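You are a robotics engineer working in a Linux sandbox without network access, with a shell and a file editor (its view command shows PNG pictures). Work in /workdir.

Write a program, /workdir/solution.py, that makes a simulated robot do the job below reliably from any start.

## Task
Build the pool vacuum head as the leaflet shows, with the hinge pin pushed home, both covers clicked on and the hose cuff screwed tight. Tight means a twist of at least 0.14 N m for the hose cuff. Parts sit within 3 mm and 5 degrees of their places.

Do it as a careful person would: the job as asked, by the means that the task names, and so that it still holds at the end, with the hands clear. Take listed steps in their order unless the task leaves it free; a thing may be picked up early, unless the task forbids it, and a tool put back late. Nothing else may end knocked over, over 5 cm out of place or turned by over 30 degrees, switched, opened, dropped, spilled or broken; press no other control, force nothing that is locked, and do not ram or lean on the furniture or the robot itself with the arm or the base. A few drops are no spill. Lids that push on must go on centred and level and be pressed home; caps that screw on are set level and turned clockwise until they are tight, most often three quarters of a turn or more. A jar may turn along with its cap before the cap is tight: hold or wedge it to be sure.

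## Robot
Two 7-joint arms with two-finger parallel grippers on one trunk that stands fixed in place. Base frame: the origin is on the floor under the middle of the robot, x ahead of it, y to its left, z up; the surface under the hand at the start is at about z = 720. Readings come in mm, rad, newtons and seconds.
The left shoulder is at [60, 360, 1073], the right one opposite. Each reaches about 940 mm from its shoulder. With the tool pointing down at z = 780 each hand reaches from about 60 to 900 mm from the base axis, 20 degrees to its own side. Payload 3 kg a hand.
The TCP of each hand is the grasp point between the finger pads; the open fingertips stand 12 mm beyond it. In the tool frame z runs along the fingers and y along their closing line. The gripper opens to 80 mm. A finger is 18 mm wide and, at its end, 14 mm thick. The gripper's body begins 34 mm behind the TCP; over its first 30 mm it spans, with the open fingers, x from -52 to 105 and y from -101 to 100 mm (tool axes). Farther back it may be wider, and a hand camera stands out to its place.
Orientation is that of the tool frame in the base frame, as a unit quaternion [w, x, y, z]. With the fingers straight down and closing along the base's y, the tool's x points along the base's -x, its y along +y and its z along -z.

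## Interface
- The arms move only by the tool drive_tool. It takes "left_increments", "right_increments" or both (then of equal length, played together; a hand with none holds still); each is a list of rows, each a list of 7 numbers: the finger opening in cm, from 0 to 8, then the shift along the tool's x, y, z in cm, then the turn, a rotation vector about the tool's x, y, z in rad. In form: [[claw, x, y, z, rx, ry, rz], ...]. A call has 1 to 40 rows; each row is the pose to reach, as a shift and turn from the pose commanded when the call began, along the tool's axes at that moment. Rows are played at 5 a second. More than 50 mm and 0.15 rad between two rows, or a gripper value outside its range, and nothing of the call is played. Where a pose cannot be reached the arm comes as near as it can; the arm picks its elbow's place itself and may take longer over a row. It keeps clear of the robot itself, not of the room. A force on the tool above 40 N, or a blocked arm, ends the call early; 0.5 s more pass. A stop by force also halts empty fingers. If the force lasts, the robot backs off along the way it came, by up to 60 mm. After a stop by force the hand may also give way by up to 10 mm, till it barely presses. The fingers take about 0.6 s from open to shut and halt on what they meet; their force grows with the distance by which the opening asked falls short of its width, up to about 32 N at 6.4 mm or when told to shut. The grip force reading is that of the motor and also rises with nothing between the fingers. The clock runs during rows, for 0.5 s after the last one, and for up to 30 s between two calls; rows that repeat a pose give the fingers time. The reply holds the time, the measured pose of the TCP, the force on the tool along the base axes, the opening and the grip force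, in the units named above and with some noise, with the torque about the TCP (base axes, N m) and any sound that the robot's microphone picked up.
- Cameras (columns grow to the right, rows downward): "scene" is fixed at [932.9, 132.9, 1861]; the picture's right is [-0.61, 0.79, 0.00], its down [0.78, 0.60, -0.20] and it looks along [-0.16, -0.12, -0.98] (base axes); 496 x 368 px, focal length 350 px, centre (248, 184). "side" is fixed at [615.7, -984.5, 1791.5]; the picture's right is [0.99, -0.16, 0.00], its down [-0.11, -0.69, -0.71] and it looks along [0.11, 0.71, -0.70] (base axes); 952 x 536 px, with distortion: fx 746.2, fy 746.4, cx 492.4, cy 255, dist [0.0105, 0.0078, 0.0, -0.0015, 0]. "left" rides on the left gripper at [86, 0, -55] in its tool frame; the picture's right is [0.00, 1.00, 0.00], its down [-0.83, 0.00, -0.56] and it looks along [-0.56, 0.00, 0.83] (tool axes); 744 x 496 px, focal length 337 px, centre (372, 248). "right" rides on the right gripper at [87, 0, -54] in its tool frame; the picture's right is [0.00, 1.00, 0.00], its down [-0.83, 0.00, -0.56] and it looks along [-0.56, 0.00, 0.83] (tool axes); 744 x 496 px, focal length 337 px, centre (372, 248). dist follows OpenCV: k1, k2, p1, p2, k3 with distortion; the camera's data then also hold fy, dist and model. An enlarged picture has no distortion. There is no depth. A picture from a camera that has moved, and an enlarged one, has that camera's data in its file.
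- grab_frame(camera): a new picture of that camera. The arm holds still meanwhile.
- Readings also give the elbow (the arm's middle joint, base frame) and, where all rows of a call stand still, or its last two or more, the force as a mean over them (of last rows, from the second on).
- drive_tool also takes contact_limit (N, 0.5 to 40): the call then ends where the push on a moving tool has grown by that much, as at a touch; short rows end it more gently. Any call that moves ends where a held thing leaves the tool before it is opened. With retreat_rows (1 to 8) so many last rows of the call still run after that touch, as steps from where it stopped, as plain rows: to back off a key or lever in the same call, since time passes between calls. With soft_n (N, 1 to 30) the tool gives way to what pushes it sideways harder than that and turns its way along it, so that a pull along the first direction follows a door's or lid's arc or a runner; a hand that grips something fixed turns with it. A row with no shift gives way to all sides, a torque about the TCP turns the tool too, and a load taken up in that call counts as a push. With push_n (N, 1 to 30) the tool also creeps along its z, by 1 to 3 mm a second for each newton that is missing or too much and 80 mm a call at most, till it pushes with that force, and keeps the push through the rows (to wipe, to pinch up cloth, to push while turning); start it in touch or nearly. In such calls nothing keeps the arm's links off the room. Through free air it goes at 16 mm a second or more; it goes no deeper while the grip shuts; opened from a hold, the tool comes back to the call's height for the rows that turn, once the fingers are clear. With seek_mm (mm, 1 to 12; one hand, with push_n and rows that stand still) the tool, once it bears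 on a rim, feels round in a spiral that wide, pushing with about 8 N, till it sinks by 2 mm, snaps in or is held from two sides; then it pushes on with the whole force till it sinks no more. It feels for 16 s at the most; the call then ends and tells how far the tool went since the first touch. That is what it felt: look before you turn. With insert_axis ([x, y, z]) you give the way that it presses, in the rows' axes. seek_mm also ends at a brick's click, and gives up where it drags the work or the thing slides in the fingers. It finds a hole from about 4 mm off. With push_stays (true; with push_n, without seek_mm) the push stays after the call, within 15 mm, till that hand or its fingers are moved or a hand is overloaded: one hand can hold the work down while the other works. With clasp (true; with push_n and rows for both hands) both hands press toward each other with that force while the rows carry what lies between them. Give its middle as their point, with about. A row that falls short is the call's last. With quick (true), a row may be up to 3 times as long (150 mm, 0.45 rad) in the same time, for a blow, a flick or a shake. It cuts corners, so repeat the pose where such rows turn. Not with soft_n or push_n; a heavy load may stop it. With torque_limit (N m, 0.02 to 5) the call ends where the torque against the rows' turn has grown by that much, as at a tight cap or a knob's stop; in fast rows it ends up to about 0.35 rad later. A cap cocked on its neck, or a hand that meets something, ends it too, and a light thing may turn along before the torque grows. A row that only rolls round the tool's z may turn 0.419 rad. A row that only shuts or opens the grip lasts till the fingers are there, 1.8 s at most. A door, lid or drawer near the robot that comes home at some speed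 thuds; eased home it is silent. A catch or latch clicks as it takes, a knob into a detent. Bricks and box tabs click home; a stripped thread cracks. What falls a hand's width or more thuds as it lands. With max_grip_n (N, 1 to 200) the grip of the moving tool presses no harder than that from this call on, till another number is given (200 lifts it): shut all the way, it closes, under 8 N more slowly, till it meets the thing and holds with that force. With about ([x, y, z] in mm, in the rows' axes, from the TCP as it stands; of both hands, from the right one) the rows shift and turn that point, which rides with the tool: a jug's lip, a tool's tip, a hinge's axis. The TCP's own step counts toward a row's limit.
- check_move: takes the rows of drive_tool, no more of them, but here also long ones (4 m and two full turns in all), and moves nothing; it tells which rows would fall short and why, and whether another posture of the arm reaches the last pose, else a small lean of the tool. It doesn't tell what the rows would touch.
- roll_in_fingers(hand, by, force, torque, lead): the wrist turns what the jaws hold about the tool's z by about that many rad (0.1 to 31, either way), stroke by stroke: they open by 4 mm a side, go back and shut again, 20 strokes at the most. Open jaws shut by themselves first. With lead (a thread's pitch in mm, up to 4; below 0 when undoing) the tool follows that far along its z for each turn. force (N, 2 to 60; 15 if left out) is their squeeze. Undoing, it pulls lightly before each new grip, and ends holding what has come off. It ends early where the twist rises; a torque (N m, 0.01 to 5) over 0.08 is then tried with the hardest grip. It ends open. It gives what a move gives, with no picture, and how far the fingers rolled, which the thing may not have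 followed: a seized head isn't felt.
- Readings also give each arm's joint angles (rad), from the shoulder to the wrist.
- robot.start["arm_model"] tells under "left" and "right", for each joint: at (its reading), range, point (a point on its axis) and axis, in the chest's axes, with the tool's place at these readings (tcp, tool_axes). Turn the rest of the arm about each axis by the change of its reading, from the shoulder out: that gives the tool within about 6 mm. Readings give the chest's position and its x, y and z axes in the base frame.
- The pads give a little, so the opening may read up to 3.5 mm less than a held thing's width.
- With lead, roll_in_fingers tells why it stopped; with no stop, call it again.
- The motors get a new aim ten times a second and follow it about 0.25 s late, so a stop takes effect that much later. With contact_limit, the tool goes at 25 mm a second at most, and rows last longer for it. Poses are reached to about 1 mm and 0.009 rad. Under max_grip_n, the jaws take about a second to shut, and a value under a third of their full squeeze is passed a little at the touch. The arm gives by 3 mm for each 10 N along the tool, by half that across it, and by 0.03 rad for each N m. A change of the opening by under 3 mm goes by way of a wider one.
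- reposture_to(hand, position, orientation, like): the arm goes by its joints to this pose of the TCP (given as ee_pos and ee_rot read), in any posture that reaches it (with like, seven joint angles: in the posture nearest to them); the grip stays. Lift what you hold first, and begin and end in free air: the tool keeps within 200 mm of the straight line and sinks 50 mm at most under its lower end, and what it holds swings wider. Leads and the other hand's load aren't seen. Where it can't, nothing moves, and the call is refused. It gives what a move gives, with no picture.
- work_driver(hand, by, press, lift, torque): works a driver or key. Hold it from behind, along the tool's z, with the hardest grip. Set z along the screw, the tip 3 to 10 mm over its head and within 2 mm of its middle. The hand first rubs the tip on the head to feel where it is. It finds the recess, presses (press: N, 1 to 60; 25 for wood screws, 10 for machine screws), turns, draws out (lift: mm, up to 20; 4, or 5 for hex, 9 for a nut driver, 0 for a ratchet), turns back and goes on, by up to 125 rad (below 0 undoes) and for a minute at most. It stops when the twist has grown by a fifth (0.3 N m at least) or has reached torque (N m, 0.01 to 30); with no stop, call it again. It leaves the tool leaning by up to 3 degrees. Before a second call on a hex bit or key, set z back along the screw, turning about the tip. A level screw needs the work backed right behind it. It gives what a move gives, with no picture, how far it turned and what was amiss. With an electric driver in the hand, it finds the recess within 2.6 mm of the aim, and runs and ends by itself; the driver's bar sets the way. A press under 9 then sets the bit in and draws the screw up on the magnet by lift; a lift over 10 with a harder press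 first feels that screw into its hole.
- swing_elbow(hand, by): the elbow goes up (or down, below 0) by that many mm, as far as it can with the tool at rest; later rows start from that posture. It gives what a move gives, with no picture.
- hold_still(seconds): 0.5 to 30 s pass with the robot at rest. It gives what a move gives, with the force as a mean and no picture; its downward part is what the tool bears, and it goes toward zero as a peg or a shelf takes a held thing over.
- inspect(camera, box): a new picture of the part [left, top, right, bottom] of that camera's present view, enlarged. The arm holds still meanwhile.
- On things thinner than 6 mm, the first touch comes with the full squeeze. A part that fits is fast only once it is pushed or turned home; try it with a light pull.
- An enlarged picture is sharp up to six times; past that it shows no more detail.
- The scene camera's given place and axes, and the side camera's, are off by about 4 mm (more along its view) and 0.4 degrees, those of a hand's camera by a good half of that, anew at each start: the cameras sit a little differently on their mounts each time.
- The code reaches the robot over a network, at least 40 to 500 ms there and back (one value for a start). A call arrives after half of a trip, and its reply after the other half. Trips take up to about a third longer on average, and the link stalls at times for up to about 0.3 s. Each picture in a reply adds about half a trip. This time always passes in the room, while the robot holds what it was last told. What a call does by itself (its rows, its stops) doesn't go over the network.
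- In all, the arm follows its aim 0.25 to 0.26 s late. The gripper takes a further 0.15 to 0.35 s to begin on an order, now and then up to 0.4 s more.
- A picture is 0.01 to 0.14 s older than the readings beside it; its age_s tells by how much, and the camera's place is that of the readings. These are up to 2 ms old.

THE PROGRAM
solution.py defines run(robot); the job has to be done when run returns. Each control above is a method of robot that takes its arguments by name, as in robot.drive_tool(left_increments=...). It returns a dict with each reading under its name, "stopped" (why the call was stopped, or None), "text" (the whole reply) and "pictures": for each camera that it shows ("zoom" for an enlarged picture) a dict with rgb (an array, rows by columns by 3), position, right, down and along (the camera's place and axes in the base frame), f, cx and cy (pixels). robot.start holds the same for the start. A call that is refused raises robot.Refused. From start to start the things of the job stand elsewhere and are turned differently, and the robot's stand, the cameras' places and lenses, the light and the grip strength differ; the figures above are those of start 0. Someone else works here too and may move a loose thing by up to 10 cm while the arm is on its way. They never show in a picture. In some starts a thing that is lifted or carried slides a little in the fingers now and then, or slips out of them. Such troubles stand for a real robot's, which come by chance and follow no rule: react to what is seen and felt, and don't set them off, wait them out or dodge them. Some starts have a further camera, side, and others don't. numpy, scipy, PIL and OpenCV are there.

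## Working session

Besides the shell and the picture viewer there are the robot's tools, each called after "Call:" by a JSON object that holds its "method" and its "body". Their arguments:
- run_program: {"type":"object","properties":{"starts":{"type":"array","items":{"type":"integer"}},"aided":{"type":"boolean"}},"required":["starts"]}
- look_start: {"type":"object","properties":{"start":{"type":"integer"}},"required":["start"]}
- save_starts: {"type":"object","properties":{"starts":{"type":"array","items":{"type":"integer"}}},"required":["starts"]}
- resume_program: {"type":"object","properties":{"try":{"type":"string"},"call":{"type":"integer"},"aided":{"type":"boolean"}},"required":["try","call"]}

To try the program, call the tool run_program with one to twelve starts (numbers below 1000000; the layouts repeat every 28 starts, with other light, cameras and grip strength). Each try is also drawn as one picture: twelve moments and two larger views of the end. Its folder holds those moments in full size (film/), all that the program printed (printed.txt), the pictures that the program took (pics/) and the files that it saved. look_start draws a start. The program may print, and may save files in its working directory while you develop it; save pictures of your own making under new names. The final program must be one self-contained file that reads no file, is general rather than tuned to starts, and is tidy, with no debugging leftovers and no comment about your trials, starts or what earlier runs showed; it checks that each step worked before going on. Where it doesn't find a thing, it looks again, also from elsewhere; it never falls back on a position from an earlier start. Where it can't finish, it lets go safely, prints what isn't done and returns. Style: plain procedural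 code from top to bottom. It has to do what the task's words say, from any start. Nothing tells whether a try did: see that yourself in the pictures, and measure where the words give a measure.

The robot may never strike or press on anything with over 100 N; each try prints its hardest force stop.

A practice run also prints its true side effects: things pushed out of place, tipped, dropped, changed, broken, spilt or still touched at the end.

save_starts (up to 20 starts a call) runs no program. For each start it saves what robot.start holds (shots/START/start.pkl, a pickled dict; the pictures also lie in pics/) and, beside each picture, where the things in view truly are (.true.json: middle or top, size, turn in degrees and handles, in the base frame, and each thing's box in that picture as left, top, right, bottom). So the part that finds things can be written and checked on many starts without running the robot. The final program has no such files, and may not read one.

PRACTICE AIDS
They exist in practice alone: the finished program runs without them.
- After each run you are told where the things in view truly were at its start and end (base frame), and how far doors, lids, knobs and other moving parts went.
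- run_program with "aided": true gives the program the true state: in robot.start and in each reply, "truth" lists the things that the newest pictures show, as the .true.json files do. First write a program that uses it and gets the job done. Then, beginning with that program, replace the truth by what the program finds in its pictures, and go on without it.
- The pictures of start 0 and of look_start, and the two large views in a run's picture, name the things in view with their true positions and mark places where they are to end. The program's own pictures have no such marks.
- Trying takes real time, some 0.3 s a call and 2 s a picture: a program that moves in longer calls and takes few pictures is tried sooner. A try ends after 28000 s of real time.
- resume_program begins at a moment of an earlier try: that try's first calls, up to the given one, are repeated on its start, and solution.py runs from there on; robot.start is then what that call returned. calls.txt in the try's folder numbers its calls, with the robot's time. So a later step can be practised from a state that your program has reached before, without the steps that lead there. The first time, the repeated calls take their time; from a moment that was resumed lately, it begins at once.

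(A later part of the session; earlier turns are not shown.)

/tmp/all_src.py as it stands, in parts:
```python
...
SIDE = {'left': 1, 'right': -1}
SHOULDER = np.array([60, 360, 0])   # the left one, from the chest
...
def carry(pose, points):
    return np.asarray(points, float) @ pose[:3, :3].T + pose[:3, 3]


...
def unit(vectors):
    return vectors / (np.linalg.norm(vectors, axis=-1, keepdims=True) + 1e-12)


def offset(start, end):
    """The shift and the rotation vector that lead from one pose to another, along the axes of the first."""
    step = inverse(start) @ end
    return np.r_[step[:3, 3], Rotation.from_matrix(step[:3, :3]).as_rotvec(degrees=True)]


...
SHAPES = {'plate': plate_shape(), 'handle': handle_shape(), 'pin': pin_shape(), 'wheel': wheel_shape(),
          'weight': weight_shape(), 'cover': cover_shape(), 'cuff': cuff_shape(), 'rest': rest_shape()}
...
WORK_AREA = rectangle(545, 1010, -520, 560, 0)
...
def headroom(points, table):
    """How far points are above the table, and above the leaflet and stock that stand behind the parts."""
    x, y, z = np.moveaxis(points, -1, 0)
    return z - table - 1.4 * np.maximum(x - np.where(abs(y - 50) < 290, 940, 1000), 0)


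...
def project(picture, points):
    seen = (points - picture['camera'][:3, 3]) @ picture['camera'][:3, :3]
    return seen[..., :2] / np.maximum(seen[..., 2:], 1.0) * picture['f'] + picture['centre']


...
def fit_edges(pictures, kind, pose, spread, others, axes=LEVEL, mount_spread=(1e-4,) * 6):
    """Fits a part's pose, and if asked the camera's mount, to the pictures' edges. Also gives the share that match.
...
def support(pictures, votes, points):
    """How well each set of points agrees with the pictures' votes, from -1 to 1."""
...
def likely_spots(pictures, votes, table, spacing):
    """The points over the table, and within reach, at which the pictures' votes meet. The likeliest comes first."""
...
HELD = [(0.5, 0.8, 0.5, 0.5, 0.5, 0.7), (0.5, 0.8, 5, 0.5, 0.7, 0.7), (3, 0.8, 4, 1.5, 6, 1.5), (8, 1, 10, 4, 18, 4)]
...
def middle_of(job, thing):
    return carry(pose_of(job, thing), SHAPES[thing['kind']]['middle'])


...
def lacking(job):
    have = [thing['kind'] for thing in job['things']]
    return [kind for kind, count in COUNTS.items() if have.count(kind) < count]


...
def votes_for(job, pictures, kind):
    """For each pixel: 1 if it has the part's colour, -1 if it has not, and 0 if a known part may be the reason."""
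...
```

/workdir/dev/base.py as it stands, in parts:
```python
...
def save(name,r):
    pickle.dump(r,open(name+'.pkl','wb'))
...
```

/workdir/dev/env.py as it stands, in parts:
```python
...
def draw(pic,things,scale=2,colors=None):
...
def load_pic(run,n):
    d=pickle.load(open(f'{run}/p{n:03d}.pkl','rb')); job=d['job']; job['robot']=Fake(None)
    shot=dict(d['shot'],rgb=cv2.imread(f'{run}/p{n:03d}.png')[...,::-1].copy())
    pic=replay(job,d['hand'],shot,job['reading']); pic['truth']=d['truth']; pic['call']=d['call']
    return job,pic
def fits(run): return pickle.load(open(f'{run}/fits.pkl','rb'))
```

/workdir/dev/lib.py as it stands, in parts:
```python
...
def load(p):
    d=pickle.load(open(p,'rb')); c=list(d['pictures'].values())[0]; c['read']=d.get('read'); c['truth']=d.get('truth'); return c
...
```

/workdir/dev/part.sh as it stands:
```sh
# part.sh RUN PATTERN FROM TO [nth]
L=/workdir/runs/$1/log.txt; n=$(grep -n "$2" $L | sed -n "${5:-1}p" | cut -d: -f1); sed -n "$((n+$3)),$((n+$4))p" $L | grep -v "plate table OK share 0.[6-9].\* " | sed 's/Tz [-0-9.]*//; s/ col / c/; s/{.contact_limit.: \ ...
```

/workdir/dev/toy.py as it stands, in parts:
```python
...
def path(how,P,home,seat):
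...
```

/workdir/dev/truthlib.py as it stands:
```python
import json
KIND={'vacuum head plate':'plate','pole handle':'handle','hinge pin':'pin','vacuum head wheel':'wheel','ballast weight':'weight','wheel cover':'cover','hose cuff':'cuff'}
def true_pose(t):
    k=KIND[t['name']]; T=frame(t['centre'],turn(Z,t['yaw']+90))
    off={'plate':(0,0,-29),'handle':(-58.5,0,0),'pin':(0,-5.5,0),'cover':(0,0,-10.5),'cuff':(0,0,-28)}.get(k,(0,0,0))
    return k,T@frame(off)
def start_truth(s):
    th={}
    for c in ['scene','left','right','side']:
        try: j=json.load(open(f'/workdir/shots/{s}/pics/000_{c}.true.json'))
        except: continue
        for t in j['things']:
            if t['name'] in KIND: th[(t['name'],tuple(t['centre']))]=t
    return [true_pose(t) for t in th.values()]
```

```bash
cd /workdir; W=140 sh dev/part.sh 037_start2049 "> install ('weight', (0, -69" 0 34 1
```

```text
> install ('weight', (0, -69, 22), 0, 'real 550 s')
> grasp 
plan weight [649.8 369.4 728.3] left cost 5.7 grip [  0.   0. -11.   0.   0. -90.]
c190 t384 l 18 [649.6, 370.3, 827.5] gap 70.3 F [-0.4, -0.6, -0.6]    
p[63] weight table OK share 0.94* c1.00 moved [ 1.1 -1.1 -0.  -0.  -0.  -0.9]  
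c192 t386 l 4 [652.0, 368.5, 757.7] gap 70.3 F [0.1, -0.8, 0.4]    
p[64] weight table OK share 0.88* c1.00 moved [ 0.3  0.3 -0.  -0.  -0.   0.6]  
c194 t388 l 3 [652.0, 368.4, 757.9] gap 70.3 F [0.7, -0.1, 0.2]    
c195 t390 l 3 [650.3, 368.4, 739.1] gap 70.3 F [0.4, 0.1, -0.1]  L5  
c196 t391 l 4 [650.2, 368.4, 739.0] gap 55.6 F [-0.1, -0.1, 0.2]    
< grasp True
> put_in 
c197 t393 l 5 [650.0, 368.8, 754.4] gap 55.6 F [0.7, 0.1, -0.6]    
c198 t397 l 18 [656.3, -73.9, 781.7] gap 55.6 F [0.2, 0.7, -1.3]    
> line_up 
p[65] weight left OK share 0.69/0.70/0.93* c0.94 moved [-0.6  3.7 -1.8  0.3  0.2 -0. ]  
c200 t400 l 3 [657.0, -70.5, 763.4] gap 55.6 F [-0.6, 0.0, -1.7]  L4  
p[66] weight left OK share 0.84* c0.85 moved [-0.2  0.   0.1  0.1  0.  -0. ]  
c202 t402 l 3 [657.3, -70.0, 763.7] gap 55.6 F [0.9, -0.6, -1.2]  L4  
< line_up True
> push_in 
c203 t404 l 5 [657.0, -69.5, 758.9] gap 55.6 F [-0.1, 0.3, 1.1]  L4 STOP  the force on the tool changed by as muc 
p[67] weight left OK share 0.75*/0.75/0.84 c0.80 moved [-0.1 -0.   0.1  0.  -0.  -0. ]  
< push_in True
< put_in True
> leave 
c205 t406 l 4 [657.0, -69.6, 758.9] gap 62.8 F [0.2, -0.5, -0.1]    
c206 t408 l 6 [656.3, -69.2, 804.5] gap 62.8 F [0.4, 0.1, -0.5]    
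c207 t409 l 3 [656.6, -69.6, 809.2] gap 69.5 F [0.0, 0.2, -0.3]    
p[68] weight plate OK share 0.60/0.78* c0.94 moved [-0.7  0.9  0.4 -0.8  0.4  0.2] place [  0.4 -68.2  24.1] 
< leave None
```

```bash
cd /workdir; grep -n "> install\|> inspect\|weight plate" runs/037_start2049/log.txt | sed -n 9,26p | sed 's/  */ /g' | cut -c1-150; W=140 sh dev/part.sh 037_start2049 "> install ('weight', (0, -69" 0 42 2
```

```text
316: p[62] weight plate OK share 0.86* col 0.99 moved [-0.1 0.2 -0.2 -0.4 0.1 -0.1] place [ -0.2 -130.2 21.9] 
319:> install ('weight', (0, -69, 22), 0, 'real 550 s')
352: p[68] weight plate OK share 0.60/0.78* col 0.94 moved [-0.7 0.9 0.4 -0.8 0.4 0.2] place [ 0.4 -68.2 24.1] 
355:> install ('weight', (0, 69, 22), 0, 'real 587 s')
388: p[74] weight plate OK share 0.65/0.94* col 1.00 moved [-1.5 0.2 -1.1 -0.8 1.6 -0.2] place [-0.1 68.5 23.3] 
391:> install ('weight', (0, 131, 22), 0, 'real 624 s')
424: p[80] weight plate OK share 0.77/0.91* col 0.95 moved [-1.2 0.4 0.8 0.3 0.5 -0.2] place [ -1.5 131.4 23.2] 
427:> inspect 
434: p[81, 82, 83] weight plate OK share 0.84* col 0.99 moved [ 0.5 -0.4 -1. 1.4 -0. 0.8] place [ 0.4 68.1 22.3] 
435: p[81, 82, 83] weight plate OK share 0.83* col 0.96 moved [ -0.4 1. -0.2 -17.3 -1. -0.4] place [ 0.8 -69.1 23.9] 
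437: p[81, 82, 83] weight plate OK share 0.82* col 0.88 moved [ 1. 0.2 -1.7 0.4 0.2 0.6] place [ -0.5 131.6 21.4] 
438: p[81, 82, 83] weight plate OK share 0.83* col 0.97 moved [-0.2 0.2 -0.3 -0.3 1.4 -1. ] place [ -0.4 -130. 21.6] 
444:> install ('weight', (0, -69, 22), 0, 'real 679 s')
450: p[84] weight plate OK share 0.88* col 0.95 moved [ 0.2 0.1 0.1 -0.7 0.2 0.1] place [ 0.7 -69.2 24. ] 
453: p[85] weight plate OK share 0.91* col 0.95 moved [ 0. -0. 0.3 -0.6 0.2 0. ] place [ 0.6 -69.3 24.3] 
559: > inspect 
568: p[106, 107, 108] weight plate OK share 0.85* col 1.00 moved [ 0. 0.1 0. 0.6 -0.1 0.3] place [ 0.4 68.2 22.3] 
570: p[106, 107, 108] weight plate OK share 0.83* col 0.87 moved [-0. 0. 0. 0.3 -0.1 0.3] place [ -0.5 131.7 21.4] 
> install ('weight', (0, -69, 22), 0, 'real 679 s')
> grasp 
plan weight [657.2 -74.9 744.6] left cost 12.2 grip [  0.   -1.9 -10.8  -7.9  -7.9 -89.8]
c254 t496 r 17 [448.1, -419.6, 1001.7] gap 70.0 F [0.1, -1.1, 0.1]    
c255 t500 l 18 [657.4, -76.3, 848.1] gap 70.1 F [-0.4, 1.1, 0.6]    
p[84] weight plate OK share 0.88* c0.95 moved [ 0.2  0.1  0.1 -0.7  0.2  0.1] place [  0.7 -69.2  24. ] 
c257 t503 l 4 [657.7, -76.4, 776.5] gap 70.1 F [-0.1, 0.1, -0.4]    
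p[85] weight plate OK share 0.91* c0.95 moved [ 0.  -0.   0.3 -0.6  0.2  0. ] place [  0.6 -69.3  24.3] 
c259 t505 l 3 [657.7, -76.4, 776.7] gap 70.1 F [0.8, -0.5, 0.0]    
c260 t507 l 3 [657.4, -75.8, 755.5] gap 70.1 F [-0.3, -0.2, 0.4]  L5  
c261 t509 l 4 [657.2, -75.8, 755.6] gap 55.5 F [0.1, 0.0, 0.1]    
< grasp True
> put_in 
c262 t511 l 5 [657.8, -75.0, 772.3] gap 55.5 F [0.4, 0.2, -1.2]    
c263 t513 l 8 [657.1, -72.4, 782.6] gap 55.5 F [0.0, 0.1, -1.8]    
> line_up 
p[86] weight left OK share 0.69/0.64/0.94* c0.99 moved [-0.9  2.4  0.2 -2.6  0.2  0.2]  
c265 t516 l 3 [656.6, -69.6, 762.0] gap 55.5 F [0.2, -0.3, -1.7]  L4  
p[87] weight left OK share 0.98* c1.00 moved [-0.4  0.1  0.   0.   0.1 -0. ]  
c267 t518 l 3 [655.6, -68.8, 761.7] gap 55.5 F [0.7, 0.0, -2.8]  L4  
< line_up True
> push_in 
c268 t520 l 5 [656.6, -67.9, 758.9] gap 55.5 F [0.3, -0.5, -0.8]  L4 STOP  the force on the tool changed by as muc 
p[88] weight left OK share 0.97* c1.00 moved [-0.3  0.   0.1  0.   0.  -0. ]  
< push_in False
c270 t522 l 3 [655.9, -68.8, 761.4] gap 55.5 F [-0.1, 0.3, -1.4]    
> line_up 
p[89] weight left OK share 0.98* c1.00 moved [-0.4  0.   0.   0.   0.   0. ]  
c272 t524 l 3 [655.9, -68.7, 760.9] gap 55.5 F [0.5, -0.3, -1.4]  L4  
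< line_up True
> push_in 
c273 t525 l 5 [656.3, -68.7, 759.0] gap 55.5 F [0.2, -0.4, -0.1]  L4 STOP  the force on the tool changed by as muc 
p[90] weight left OK share 0.97* c1.00 moved [-0.4  0.1  0.1  0.   0.  -0. ]  
< push_in False
c275 t528 l 3 [655.3, -68.1, 761.6] gap 55.5 F [1.0, -0.7, -1.0]    
> line_up 
```

```bash
cd /workdir; cat > /tmp/q.py <<'EOF'
exec(open('/workdir/dev/env.py').read())
run='/workdir/runs/037_start2049'
F=fits(run); ims=[]
for n in (65,88):
    job,pic=load_pic(run,n)
    th=[{'kind':f['kind'],'pose':f['pose'],'others':f['others'],'c':(0,255,0) if f['kind']=='plate' else (255,0,0)} for f in F if f['n']==[n]]
    im=draw(pic,th,3); u,v=(project(pic,carry(th[-1]['pose'],np.zeros(3)))*3).astype(int)
    raw=cv2.resize(np.ascontiguousarray(pic['rgb']),None,fx=3,fy=3,interpolation=cv2.INTER_CUBIC)
    ims.append(np.hstack([raw[v-200:v+200,u-350:u+350],im[v-200:v+200,u-350:u+350]]))
Image.fromarray(np.vstack(ims)).save('/workdir/m0.png')
EOF
python /tmp/q.py; grep "< calibrate" runs/037_start2049/log.txt | tail -1
```

```text
< calibrate (True, np.float64(0.77), np.float64(720.4895738731796), [[1.37, 0.49, 0.45, -0.15, -0.26, 0.21], [0.45, 3.24, -2.48, -0.08, 0.32, 0.15]])
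```

View /workdir/m0.png

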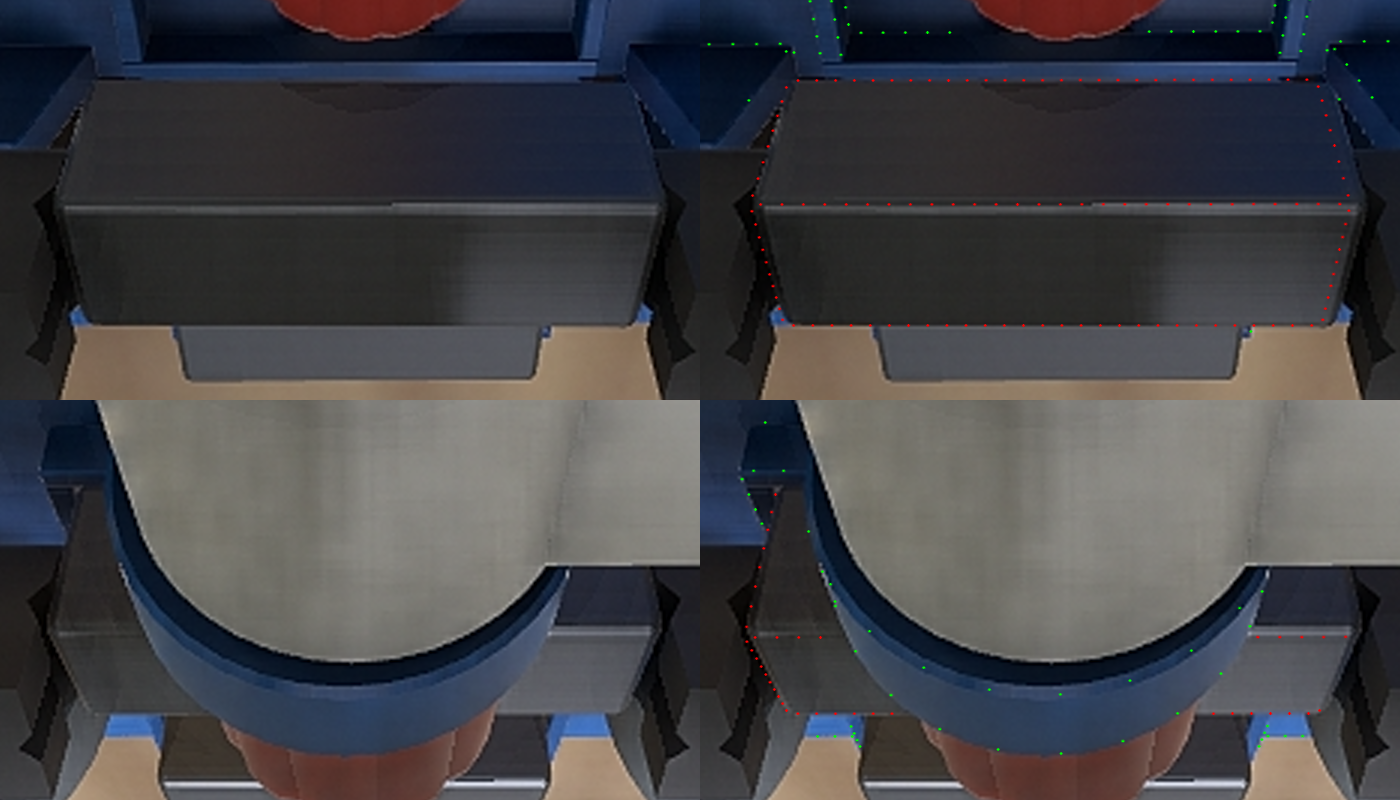

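```bash
cd /workdir; ls runs | sed 's/_start.*//' | uniq -c | tr '\n' ' '; cat dev/truthlib.py; cat > dev/held.py <<'EOF'
exec(open('/workdir/dev/env.py').read())
from multiprocessing import Pool
def one(run):
    out=[]
    try: F=fits(run)
    except Exception: return out
    plate=None; last=None
    for f in F:
        if f['kind']=='plate': plate=f; continue
        if f['on'] not in SIDE: last=None; continue
        first=last is None; last=f
        if not first or plate['n']!=f['n']: continue
        d=pickle.load(open('%s/p%03d.pkl'%(run,f['n'][0]),'rb'))
        if not d['truth']: return out
        job,pic=load_pic(run,f['n'][0]); kind=f['kind']
        T=[t for t in d['truth'] if KIND.get(t['name'])==kind]; P=[t for t in d['truth'] if KIND.get(t['name'])=='plate']
        if not T or not P: continue
        mid=SHAPES[kind]['middle']; was=carry(f['before'],mid)
        true=min((np.array(t['centre'],float) for t in T),key=lambda c:np.linalg.norm(c-was))
        perr=carry(plate['pose'],(0,0,29.))-P[0]['centre']
        R=pic['tool'][:3,:3]; res=[]
        for s in HELD:
            pose,share=fit_edges([pic],kind,f['before'],s,f['others'],R); res.append((share,(carry(pose,mid)-was)@R,offset(f['before'],pose)[3:]))
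        end=kind=='weight' and abs(f['before'][:3,0]@R[:,1])>0.7
        out.append(dict(run=run,n=f['n'][0],kind=kind+(' end' if end else ''),true=(true+perr-was)@R,res=res,ray=unit(was-pic['camera'][:3,3])@R,down=-R[2]))
    return out
if __name__=='__main__':
    runs=sorted(sum([glob.glob('/workdir/runs/%s*'%a) for a in sys.argv[1:]],[]))
    with Pool(8) as p: R=sum(p.map(one,runs),[])
    pickle.dump(R,open('/tmp/held.pkl','wb')); print(len(R))
EOF
nproc; for r in runs/0[12]*_start* runs/03[0-5]*_start*; do [ -f $r/log.txt ] && grep -q true_err $r/log.txt && echo $r; done | sed 's/_start.*//' | uniq -c | tr '\n' ' '
```

```text
      1 003       1 004       1 005       1 006       1 007       1 008       1 009       1 010       1 011       1 012       1 013       1 014       2 015       1 016       1 017       1 018       1 019       2 020       1 021       4 022       4 023       1 024       4 025       1 026      12 027      12 028       1 029       6 030      12 031      12 032      12 033       3 034       8 035      12 036      12 037 import json
KIND={'vacuum head plate':'plate','pole handle':'handle','hinge pin':'pin','vacuum head wheel':'wheel','ballast weight':'weight','wheel cover':'cover','hose cuff':'cuff'}
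def true_pose(t):
    k=KIND[t['name']]; T=frame(t['centre'],turn(Z,t['yaw']+90))
    off={'plate':(0,0,-29),'handle':(-58.5,0,0),'pin':(0,-5.5,0),'cover':(0,0,-10.5),'cuff':(0,0,-28)}.get(k,(0,0,0))
    return k,T@frame(off)
def start_truth(s):
    th={}
    for c in ['scene','left','right','side']:
        try: j=json.load(open(f'/workdir/shots/{s}/pics/000_{c}.true.json'))
        except: continue
        for t in j['things']:
            if t['name'] in KIND: th[(t['name'],tuple(t['centre']))]=t
    return [true_pose(t) for t in th.values()]
2
      1 runs/016       1 runs/017       1 runs/018       2 runs/020       4 runs/022       4 runs/023       1 runs/024       4 runs/025      12 runs/027       6 runs/030      12 runs/033       8 runs/035 
```

```bash
cd /workdir; sed -i 's/Pool(8)/Pool(2)/' dev/held.py; time python dev/held.py 027 030 033 2>&1 | tail -5; cat > dev/held2.py <<'EOF'
import pickle,numpy as np
np.set_printoptions(suppress=True,precision=1,linewidth=200)
R=pickle.load(open('/tmp/held.pkl','rb'))
def chosen(r):
    need=0.45; best=None
    for i,(share,d,rot) in enumerate(r['res']):
        if need==0.45 or need<0.9 and i<3:
            if share>need: best=(i,d); need=share+0.1
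    return best
def now(r,d):
    a=d@r['ray']; c=np.linalg.norm(d-a*r['ray'])
    return d-0.85*a*r['ray'] if abs(a)<3 and c<1.5 else d
def smooth(k):
    def f(r,d):
        a=d@r['ray']; c=np.linalg.norm(d-a*r['ray'])
        return d-a*r['ray']/(1+(max(c,1)/k)**2)
    return f
def thr(A,C):
    def f(r,d):
        a=d@r['ray']; c=np.linalg.norm(d-a*r['ray'])
        return d-0.85*a*r['ray'] if abs(a)<A and c<C else d
    return f
for kind in sorted({r['kind'] for r in R}):
    S=[(r,chosen(r)) for r in R if r['kind']==kind and chosen(r)]
    print(kind,len(S),'spread used',np.bincount([c[0] for r,c in S],minlength=4),'true disp mean',np.mean([r['true'] for r,c in S],0),'sd',np.std([r['true'] for r,c in S],0))
    for name,f in (('raw',lambda r,d:d),('now',now),('6,1.5',thr(6,1.5)),('6,2.5',thr(6,2.5)),('smooth2.5',smooth(2.5))):
        E=np.array([f(r,c[1])-r['true'] for r,c in S]); print('   %-10s'%name,'mean',E.mean(0),'sd',E.std(0),'|x|>1.5:',(abs(E[:,0])>1.5).sum(),'|z|>1.5:',(abs(E[:,2])>1.5).sum())
print('big')
for r in R:
    c=chosen(r)
    if c and (np.linalg.norm(c[1])>2.5 or np.linalg.norm(r['true'])>2.5): print(r['run'][14:],r['n'],r['kind'],c[0],'fit',c[1],'true',r['true'],'rot',r['res'][c[0]][2])
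EOF
python dev/held2.py
```

```text
231
cover 28 spread used [27  1  0  0] true disp mean [ 0.1 -0.2  0.2] sd [0.5 0.8 1.3]
   raw        mean [-0.  0. -0.] sd [0.4 0.6 0.3] |x|>1.5: 0 |z|>1.5: 0
   now        mean [-0.1  0.   0. ] sd [0.4 0.6 0.3] |x|>1.5: 0 |z|>1.5: 0
   6,1.5      mean [-0.1  0.   0. ] sd [0.4 0.6 0.3] |x|>1.5: 0 |z|>1.5: 0
   6,2.5      mean [-0.1  0.   0. ] sd [0.4 0.6 0.3] |x|>1.5: 0 |z|>1.5: 0
   smooth2.5  mean [-0.1  0.   0. ] sd [0.4 0.6 0.3] |x|>1.5: 0 |z|>1.5: 0
cuff 13 spread used [13  0  0  0] true disp mean [ 0.3 -0.1 -0.1] sd [0.6 0.5 0.4]
   raw        mean [-0.3 -0.  -0.2] sd [0.4 0.4 0.3] |x|>1.5: 0 |z|>1.5: 0
   now        mean [-0.4 -0.  -0.1] sd [0.5 0.4 0.4] |x|>1.5: 0 |z|>1.5: 0
   6,1.5      mean [-0.4 -0.  -0.1] sd [0.5 0.4 0.4] |x|>1.5: 0 |z|>1.5: 0
   6,2.5      mean [-0.4 -0.  -0.1] sd [0.5 0.4 0.4] |x|>1.5: 0 |z|>1.5: 0
   smooth2.5  mean [-0.4 -0.  -0.1] sd [0.5 0.4 0.4] |x|>1.5: 0 |z|>1.5: 0
handle 30 spread used [26  2  2  0] true disp mean [-0.2  0.2  0.3] sd [0.6 0.6 0.7]
   raw        mean [ 0.2 -0.2 -0.2] sd [0.5 0.4 0.4] |x|>1.5: 0 |z|>1.5: 0
   now        mean [ 0.2 -0.2 -0.2] sd [0.5 0.4 0.5] |x|>1.5: 0 |z|>1.5: 1
   6,1.5      mean [ 0.2 -0.2 -0.2] sd [0.5 0.4 0.5] |x|>1.5: 0 |z|>1.5: 1
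   6,2.5      mean [ 0.2 -0.2 -0.2] sd [0.6 0.4 0.5] |x|>1.5: 1 |z|>1.5: 1
   smooth2.5  mean [ 0.2 -0.2 -0.2] sd [0.6 0.4 0.5] |x|>1.5: 1 |z|>1.5: 1
pin 31 spread used [26  1  4  0] true disp mean [ 0.4  0.  -0.3] sd [0.9 0.5 1.5]
   raw        mean [-0.7 -0.  -0.2] sd [0.6 0.4 0.6] |x|>1.5: 2 |z|>1.5: 0
   now        mean [-0.6 -0.  -0.2] sd [0.7 0.4 0.6] |x|>1.5: 2 |z|>1.5: 1
   6,1.5      mean [-0.6 -0.  -0.2] sd [0.7 0.4 0.6] |x|>1.5: 2 |z|>1.5: 1
   6,2.5      mean [-0.6 -0.  -0.2] sd [0.7 0.4 0.6] |x|>1.5: 2 |z|>1.5: 1
   smooth2.5  mean [-0.6 -0.  -0.2] sd [0.7 0.4 0.7] |x|>1.5: 3 |z|>1.5: 2
weight 47 spread used [43  4  0  0] true disp mean [ 0.4 -0.3 -0.2] sd [0.6 0.8 0.8]
   raw        mean [-0.5  0.2  0.4] sd [0.6 0.5 0.4] |x|>1.5: 2 |z|>1.5: 0
   now        mean [-0.5  0.2  0.4] sd [0.6 0.5 0.4] |x|>1.5: 3 |z|>1.5: 0
   6,1.5      mean [-0.5  0.2  0.4] sd [0.6 0.5 0.4] |x|>1.5: 3 |z|>1.5: 0
   6,2.5      mean [-0.4  0.2  0.3] sd [0.6 0.5 0.5] |x|>1.5: 3 |z|>1.5: 0
   smooth2.5  mean [-0.4  0.2  0.3] sd [0.6 0.5 0.5] |x|>1.5: 3 |z|>1.5: 0
weight end 18 spread used [12  1  5  0] true disp mean [ 0.4 -0.2 -0.6] sd [1.  0.7 0.4]
   raw        mean [-0.5  0.1  0.7] sd [0.6 0.5 0.4] |x|>1.5: 1 |z|>1.5: 1
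   now        mean [-0.4  0.1  0.6] sd [0.7 0.5 0.4] |x|>1.5: 2 |z|>1.5: 0
   6,1.5      mean [-0.4  0.1  0.6] sd [0.7 0.5 0.4] |x|>1.5: 2 |z|>1.5: 0
   6,2.5      mean [-0.4  0.1  0.6] sd [0.7 0.5 0.4] |x|>1.5: 2 |z|>1.5: 0
   smooth2.5  mean [-0.4  0.1  0.6] sd [0.7 0.5 0.4] |x|>1.5: 2 |z|>1.5: 0
wheel 64 spread used [61  3  0  0] true disp mean [ 0.3 -0.  -0.1] sd [0.6 0.6 0.9]
   raw        mean [-0.4 -0.   0.1] sd [0.6 0.5 0.3] |x|>1.5: 1 |z|>1.5: 0
   now        mean [-0.4 -0.   0.1] sd [0.6 0.5 0.3] |x|>1.5: 1 |z|>1.5: 0
   6,1.5      mean [-0.4 -0.   0.1] sd [0.6 0.5 0.3] |x|>1.5: 1 |z|>1.5: 0
   6,2.5      mean [-0.4 -0.   0.1] sd [0.6 0.5 0.3] |x|>1.5: 1 |z|>1.5: 0
   smooth2.5  mean [-0.4 -0.   0.1] sd [0.6 0.5 0.3] |x|>1.5: 1 |z|>1.5: 0
big
027_start14 40 wheel 1 fit [ 0.1 -0.8  3.9] true [ 1.  -0.5  3.8] rot [0.1 0.  0.1]
027_start19 107 cover 1 fit [0.7 0.7 6.3] true [1.1 0.6 6.7] rot [0.3 0.9 0.2]
027_start20 24 pin 2 fit [ 0.1  0.3 -6.1] true [ 1.2  0.4 -7.5] rot [ 1.8  0.  -0.3]
027_start20 83 wheel 1 fit [0.1 0.6 4.6] true [ 0.1 -0.   4.8] rot [-0.  -0.  -0.1]
027_start9 68 weight end 2 fit [ 0.8 -0.7  0.2] true [ 2.3 -2.  -0.5] rot [-3.2 -0.3  0.2]
033_start11 13 handle 1 fit [-0.5  0.8  2.3] true [-1.3  1.6  2.5] rot [-0.  0.  0.]
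033_start15 32 pin 0 fit [-0.2  0.1 -0.4] true [ 2.3 -0.  -1.7] rot [-0.2  0.  -0.3]
real	2m8.812s
user	4m4.708s
sys	0m3.846s
```

```bash
cd /workdir; grep -n "left the tool" -A22 runs/037_start2044/log.txt | grep -v " OK " | cut -c1-130 | head -16; cat > /tmp/q.py <<'EOF'
exec(open('/workdir/dev/env.py').read())
run='/workdir/runs/037_start2044'
P=[load_pic(run,n) for n in (35,36)]; job=load_pic(run,37)[0]; pics=[p for j,p in P]
V=votes_for(job,pics,'wheel'); print(likely_spots(pics,V,job['table'],45))
ims=[np.hstack([p['rgb'],np.repeat(((v+1)*127).astype(np.uint8)[...,None],3,2)]) for p,v in zip(pics,V)]
Image.fromarray(np.vstack(ims)).save('/workdir/m0.png')
EOF
python /tmp/q.py
```

```text
148:    c99 t266 r 21 [660.6, -83.2, 834.6] gap 0.1 F [-1.0, 0.6, -0.6] Tz -0.02  STOP  the held thing left the tool; the comma 
149-  < put_in False
150-  > give_up 
151-    > set_down 
152-      c100 t268 r 4 [661.5, -86.6, 834.4] gap 34.0 F [-0.4, 1.2, 0.3] Tz 0.0   
153-      c101 t271 r 6 [661.4, -86.6, 877.9] gap 34.0 F [0.3, -0.1, 0.1] Tz 0.02   
154-    < set_down None
155-    > survey 
156-      c102 t274 r 14 [449.9, -418.5, 1003.4] gap 34.0 F [-0.4, -1.0, 0.3] Tz -0.03   
157-      c103 t278 l 10 [638.6, 260.9, 1011.4] gap 54.8 F [0.5, 0.0, 0.4] Tz -0.01   
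158-      c105 t282 r 10 [639.5, -261.6, 1008.4] gap 34.0 F [-0.1, 0.0, 0.3] Tz 0.0   
161-      p[35] cuff table FAIL share 0.00* col 0.00 moved [0. 0. 0. 0. 0. 0.]  
167-      p[35] wheel table FAIL share 0.00* col 0.00 moved [0. 0. 0. 0. 0. 0.]  
169-      p[35] wheel table FAIL share 0.00* col 0.00 moved [0. 0. 0. 0. 0. 0.]  
[array([931.  , 178.  , 728.04]), array([583.  , -14.  , 728.04]), array([703.  ,  88.  , 736.04]), array([907.  , 148.  , 752.04]), array([859.  , 538.  , 744.04])]
```

View /workdir/m0.png

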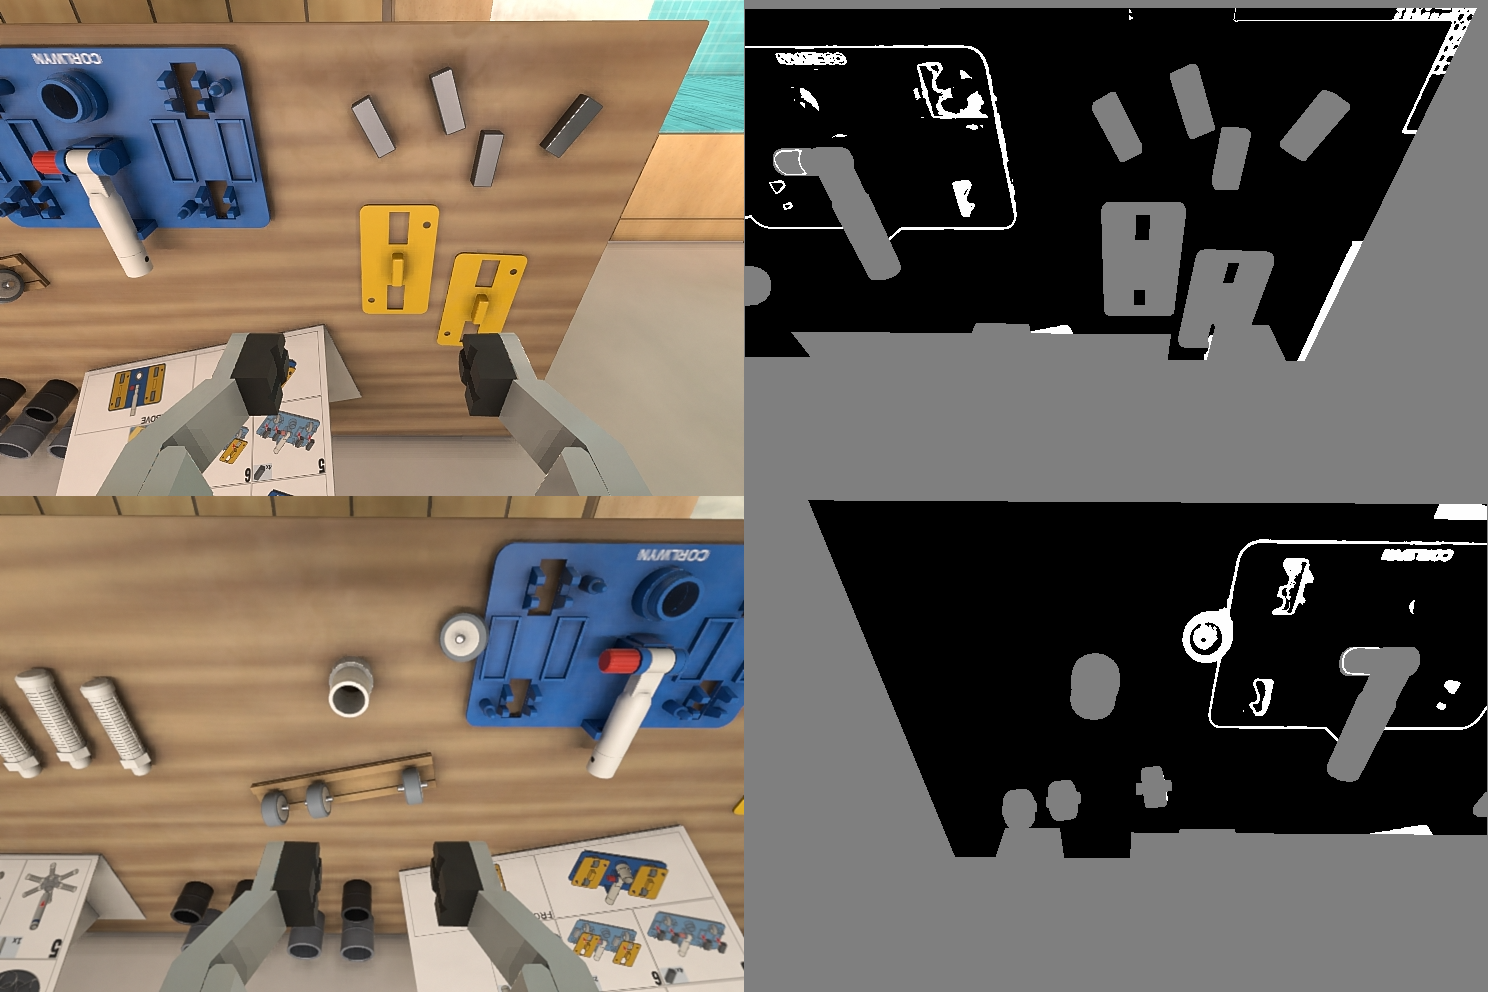

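```bash
cd /workdir; cat dev/bench.sh; cat > dev/spots.py <<'EOF'
exec(open('/workdir/dev/env.py').read())
from multiprocessing import Pool
def spots2(pictures, votes, table, spacing, sigma, seen, far_reach=875):
    near, far = WORK_AREA[0] + 20, WORK_AREA[2] - 20
    grid = np.mgrid[near[0]:far[0]:6, near[1]:far[1]:6, table + 8:table + 80:8].reshape(3, -1).T
    reach = np.hypot(grid[:, 0] - SHOULDER[0], abs(grid[:, 1]) - SHOULDER[1])
    grid, spots = grid[(headroom(grid, table) > 0) & (reach < far_reach)], []
    scores = support(pictures, [cv2.GaussianBlur(vote, (0, 0), sigma) for vote in votes], grid[:, None])
    scores -= (grid[:, 2] - table) / 500
    while len(spots) < 5 and scores.max() > seen:
        spots.append(grid[scores.argmax()])
        scores[np.linalg.norm(grid - spots[-1], axis=1) < spacing] = -1
    return spots
VAR=[(0,4,0.05),(1,4,0.05),(1,6,0.05),(1,8,0.05),(1,8,0),(1,10,-0.05)]
def one(run):
    out=[]; N=len(glob.glob(run+'/p*.pkl')); D=[None]+[pickle.load(open('%s/p%03d.pkl'%(run,n),'rb')) for n in range(1,N+1)]
    at=lambda d,h,y: d['hand']==h and np.linalg.norm(np.array(d['job']['reading'][h+'_ee_pos'])-(640,y,1010))<8
    for n in range(3,N-1):
        if not (at(D[n],'left',260) and at(D[n+1],'right',-260) and D[n]['truth']): continue
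        job=D[n+2]['job']; kinds=[k for k in lacking(job) if k!='plate']
        if not kinds: continue
        pics=[load_pic(run,m)[1] for m in (n,n+1)]
        for kind in kinds:
            T=[np.array(t['centre']) for m in (n,n+1) for t in D[m]['truth'] if KIND.get(t['name'])==kind]
            known=[middle_of(job,t) for t in job['things'] if t['kind']==kind]
            T=[c for c in T if c[2]>715 and all(np.linalg.norm(c-k)>12 for k in known)]
            if not T: continue
            ranks=[]
            for full,sigma,seen in VAR:
                P=[dict(p,sure=dict(p['sure'],wheel=p['sure']['cuff'])) for p in pics] if full else pics
                S=spots2(P,votes_for(job,P,kind),job['table'],SHAPES[kind]['radius']+20,sigma,seen)
                r=[i for i,s in enumerate(S) if min(np.linalg.norm((s-c)[:2]) for c in T)<SHAPES[kind]['radius']+15]
                ranks.append((r[0] if r else 9,len(S)))
            out.append((run[14:],n,kind,T[0].round(),ranks))
    return out
if __name__=='__main__':
    runs=sorted(sum([glob.glob('/workdir/runs/%s*'%a) for a in sys.argv[1:]],[]))
    with Pool(2) as p: R=sum(p.map(one,runs,1),[])
    for kind in sorted({r[2] for r in R}):
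        A=np.array([r[4] for r in R if r[2]==kind]); print(kind,len(A))
        for i,v in enumerate(VAR): print('  ',v,'ranks',np.bincount(A[:,i,0],minlength=10)[[0,1,2,3,4,9]],'spots %.1f'%A[:,i,1].mean())
    for r in R:
        if min(x[0] for x in r[4][2:4])>0: print(r[:4],[x[0] for x in r[4]])
EOF
time python dev/spots.py 030 033 035 2>&1 | tail -70
```

```text
cd /workdir; export OMP_NUM_THREADS=1 OPENBLAS_NUM_THREADS=1
out=$1; shift
python dev/bench.py 0 2 "$@" > /tmp/b0.txt 2>&1 & python dev/bench.py 1 2 "$@" > /tmp/b1.txt 2>&1; wait
sort -n /tmp/b0.txt /tmp/b1.txt > dev/$out.txt; awk '{print $3,$7}' dev/$out.txt | sort | uniq -c | tr '\n' ';'; echo
multiprocessing.pool.RemoteTraceback: 
"""
Traceback (most recent call last):
  File "/workdir/dev/spots.py", line 16, in one
    out=[]; N=len(glob.glob(run+'/p*.pkl')); D=[None]+[pickle.load(open('%s/p%03d.pkl'%(run,n),'rb')) for n in range(1,N+1)]
                                                                   ~~~~^^^^^^^^^^^^^^^^^^^^^^^^^^^^^
FileNotFoundError: [Errno 2] No such file or directory: '/workdir/runs/033_start0/p030.pkl'
"""

The above exception was the direct cause of the following exception:

Traceback (most recent call last):
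  File "/workdir/dev/spots.py", line 38, in <module>
    with Pool(2) as p: R=sum(p.map(one,runs,1),[])
                             ~~~~~^^^^^^^^^^^^
FileNotFoundError: [Errno 2] No such file or directory: '/workdir/runs/033_start0/p030.pkl'
real	0m8.228s
user	0m10.789s
sys	0m0.565s
```

```bash
cd /workdir; python - <<'EOF'
s=open('dev/spots.py').read()
s=s.replace("N=len(glob.glob(run+'/p*.pkl')); D=[None]+[pickle.load(open('%s/p%03d.pkl'%(run,n),'rb')) for n in range(1,N+1)]","D={int(f[-7:-4]):pickle.load(open(f,'rb')) for f in glob.glob(run+'/p[0-9]*.pkl') if os.path.exists(f[:-3]+'png')}")
s=s.replace("for n in range(3,N-1):\n","for n in sorted(D):\n        if n<3 or n+1 not in D or n+2 not in D: continue\n")
open('dev/spots.py','w').write(s)
EOF
time python dev/spots.py 030 033 035 2>&1 | tail -70
```

```text
('033_start2', 281, 'wheel', array([940.,  40., 742.])) [9, 9, 9, 9, 9, 9]
('033_start5', 80, 'wheel', array([ 740., -263.,  742.])) [2, 2, 1, 9, 9, 9]
('033_start5', 86, 'wheel', array([ 740., -263.,  742.])) [2, 2, 2, 9, 9, 9]
('033_start5', 91, 'wheel', array([ 740., -263.,  742.])) [2, 2, 1, 9, 9, 9]
('033_start5', 96, 'wheel', array([ 740., -263.,  742.])) [2, 2, 1, 9, 9, 9]
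('033_start5', 101, 'wheel', array([ 740., -263.,  742.])) [2, 2, 2, 9, 9, 9]
('033_start6', 30, 'wheel', array([ 930., -213.,  748.])) [2, 2, 9, 9, 9, 9]
('033_start6', 62, 'wheel', array([714., 213., 738.])) [2, 2, 1, 1, 1, 0]
('033_start6', 84, 'wheel', array([662., 122., 760.])) [9, 9, 9, 9, 9, 9]
('033_start7', 36, 'wheel', array([ 829., -407.,  748.])) [2, 2, 2, 2, 2, 9]
('033_start7', 50, 'wheel', array([ 732., -204.,  742.])) [3, 2, 1, 9, 1, 9]
('033_start7', 61, 'wheel', array([ 709., -293.,  738.])) [9, 9, 9, 9, 4, 3]
('033_start7', 61, 'cuff', array([ 724., -335.,  748.])) [1, 1, 1, 1, 1, 0]
('033_start7', 99, 'wheel', array([ 708., -180.,  742.])) [9, 9, 9, 9, 9, 9]
('033_start7', 113, 'wheel', array([ 826., -336.,  748.])) [1, 2, 2, 9, 2, 9]
('033_start7', 124, 'wheel', array([ 826., -333.,  748.])) [2, 2, 2, 9, 9, 9]
('033_start7', 135, 'weight', array([608., 219., 728.])) [3, 3, 3, 3, 3, 9]
('033_start7', 170, 'wheel', array([ 737., -229.,  738.])) [2, 2, 2, 1, 1, 1]
('033_start7', 192, 'wheel', array([ 712., -294.,  742.])) [9, 9, 9, 9, 9, 9]
('033_start7', 208, 'wheel', array([ 727., -244.,  742.])) [2, 2, 2, 9, 2, 9]
('033_start7', 219, 'wheel', array([ 699., -272.,  738.])) [9, 9, 9, 9, 2, 1]
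('033_start7', 269, 'wheel', array([649., 199., 738.])) [9, 9, 9, 9, 9, 1]
('033_start7', 301, 'wheel', array([646., 122., 756.])) [9, 9, 9, 9, 9, 1]
('033_start7', 312, 'wheel', array([ 734., -189.,  742.])) [1, 2, 2, 1, 1, 9]
('033_start7', 323, 'wheel', array([ 831., -396.,  748.])) [2, 2, 2, 9, 9, 9]
('033_start7', 334, 'wheel', array([ 660., -228.,  738.])) [9, 9, 9, 9, 2, 1]
('033_start7', 385, 'wheel', array([ 777., -327.,  742.])) [9, 9, 9, 9, 9, 9]
('033_start7', 396, 'wheel', array([ 702., -181.,  742.])) [9, 9, 9, 9, 1, 9]
('033_start7', 472, 'wheel', array([ 689., -181.,  742.])) [9, 9, 9, 9, 9, 9]
('033_start7', 483, 'wheel', array([ 792., -522.,  742.])) [9, 9, 9, 9, 9, 9]
('033_start7', 518, 'wheel', array([ 792., -522.,  742.])) [9, 9, 9, 9, 9, 9]
('033_start7', 551, 'wheel', array([ 792., -522.,  742.])) [9, 9, 9, 9, 9, 9]
('033_start9', 31, 'wheel', array([ 875., -388.,  748.])) [9, 9, 9, 9, 9, 9]
('033_start9', 41, 'wheel', array([ 872., -382.,  748.])) [9, 9, 9, 9, 9, 9]
('035_start1', 18, 'handle', array([ 669., -173.,  734.])) [2, 2, 9, 9, 9, 9]
('035_start1', 91, 'wheel', array([ 783., -292.,  742.])) [9, 9, 9, 9, 9, 9]
('035_start1', 108, 'wheel', array([ 643., -207.,  742.])) [9, 9, 9, 9, 9, 9]
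('035_start1', 119, 'wheel', array([ 670., -183.,  742.])) [9, 9, 1, 1, 1, 0]
('035_start1', 136, 'wheel', array([603.,  83., 762.])) [9, 9, 9, 9, 3, 2]
('035_start1', 171, 'wheel', array([659., 209., 738.])) [9, 9, 9, 9, 2, 2]
('035_start1', 207, 'wheel', array([651., 177., 742.])) [9, 9, 9, 9, 9, 9]
('035_start1', 218, 'wheel', array([654., 167., 742.])) [9, 9, 9, 9, 9, 9]
('035_start10', 21, 'cuff', array([ 644., -249.,  748.])) [9, 9, 9, 9, 9, 9]
('035_start10', 56, 'handle', array([ 642., -384.,  734.])) [9, 9, 9, 9, 9, 9]
('035_start10', 135, 'wheel', array([ 674., -317.,  738.])) [9, 9, 9, 9, 1, 1]
('035_start10', 166, 'wheel', array([ 627., -409.,  738.])) [1, 2, 1, 1, 1, 1]
('035_start10', 235, 'wheel', array([607., 166., 738.])) [2, 3, 3, 9, 1, 1]
('035_start11', 63, 'wheel', array([ 618., -219.,  738.])) [9, 9, 9, 9, 1, 0]
('035_start11', 92, 'wheel', array([ 724., -189.,  742.])) [1, 1, 1, 9, 9, 9]
('035_start13', 63, 'wheel', array([ 647., -218.,  738.])) [9, 9, 9, 9, 1, 0]
('035_start13', 88, 'wheel', array([ 669., -200.,  742.])) [9, 9, 9, 9, 1, 0]
('035_start13', 173, 'wheel', array([ 650., -175.,  743.])) [9, 9, 9, 9, 9, 9]
('035_start13', 184, 'wheel', array([ 655., -244.,  738.])) [9, 9, 9, 9, 1, 0]
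('035_start15', 52, 'wheel', array([ 734., -222.,  742.])) [3, 3, 1, 9, 9, 9]
('035_start15', 69, 'wheel', array([ 698., -246.,  742.])) [9, 9, 9, 9, 9, 9]
('035_start15', 80, 'wheel', array([ 647., -178.,  742.])) [9, 9, 9, 9, 9, 9]
('035_start15', 113, 'wheel', array([675., 189., 742.])) [9, 9, 9, 9, 9, 9]
('035_start15', 140, 'wheel', array([ 650., -196.,  738.])) [9, 9, 9, 9, 1, 0]
('035_start17', 48, 'wheel', array([ 713., -254.,  793.])) [9, 9, 9, 9, 9, 9]
('035_start17', 78, 'wheel', array([ 713., -254.,  793.])) [9, 9, 9, 9, 9, 9]
('035_start17', 105, 'wheel', array([ 713., -254.,  793.])) [9, 9, 9, 9, 9, 9]
('035_start17', 138, 'wheel', array([ 713., -254.,  793.])) [9, 9, 9, 9, 9, 9]
('035_start3', 36, 'wheel', array([ 739., -301.,  742.])) [3, 3, 1, 9, 9, 9]
('035_start3', 47, 'wheel', array([ 678., -216.,  742.])) [9, 9, 9, 9, 9, 9]
('035_start3', 64, 'wheel', array([ 679., -217.,  742.])) [9, 9, 9, 9, 9, 9]
('035_start3', 75, 'wheel', array([ 678., -216.,  742.])) [9, 9, 9, 9, 9, 9]
('035_start3', 92, 'wheel', array([ 662., -199.,  742.])) [9, 9, 9, 9, 9, 9]
('035_start3', 103, 'wheel', array([ 664., -199.,  742.])) [9, 9, 9, 9, 9, 9]
('035_start3', 125, 'wheel', array([ 664., -174.,  742.])) [9, 9, 9, 9, 9, 9]
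('035_start3', 136, 'wheel', array([ 669., -187.,  738.])) [9, 9, 9, 9, 2, 0]
real	0m56.679s
user	1m44.920s
sys	0m3.832s
```

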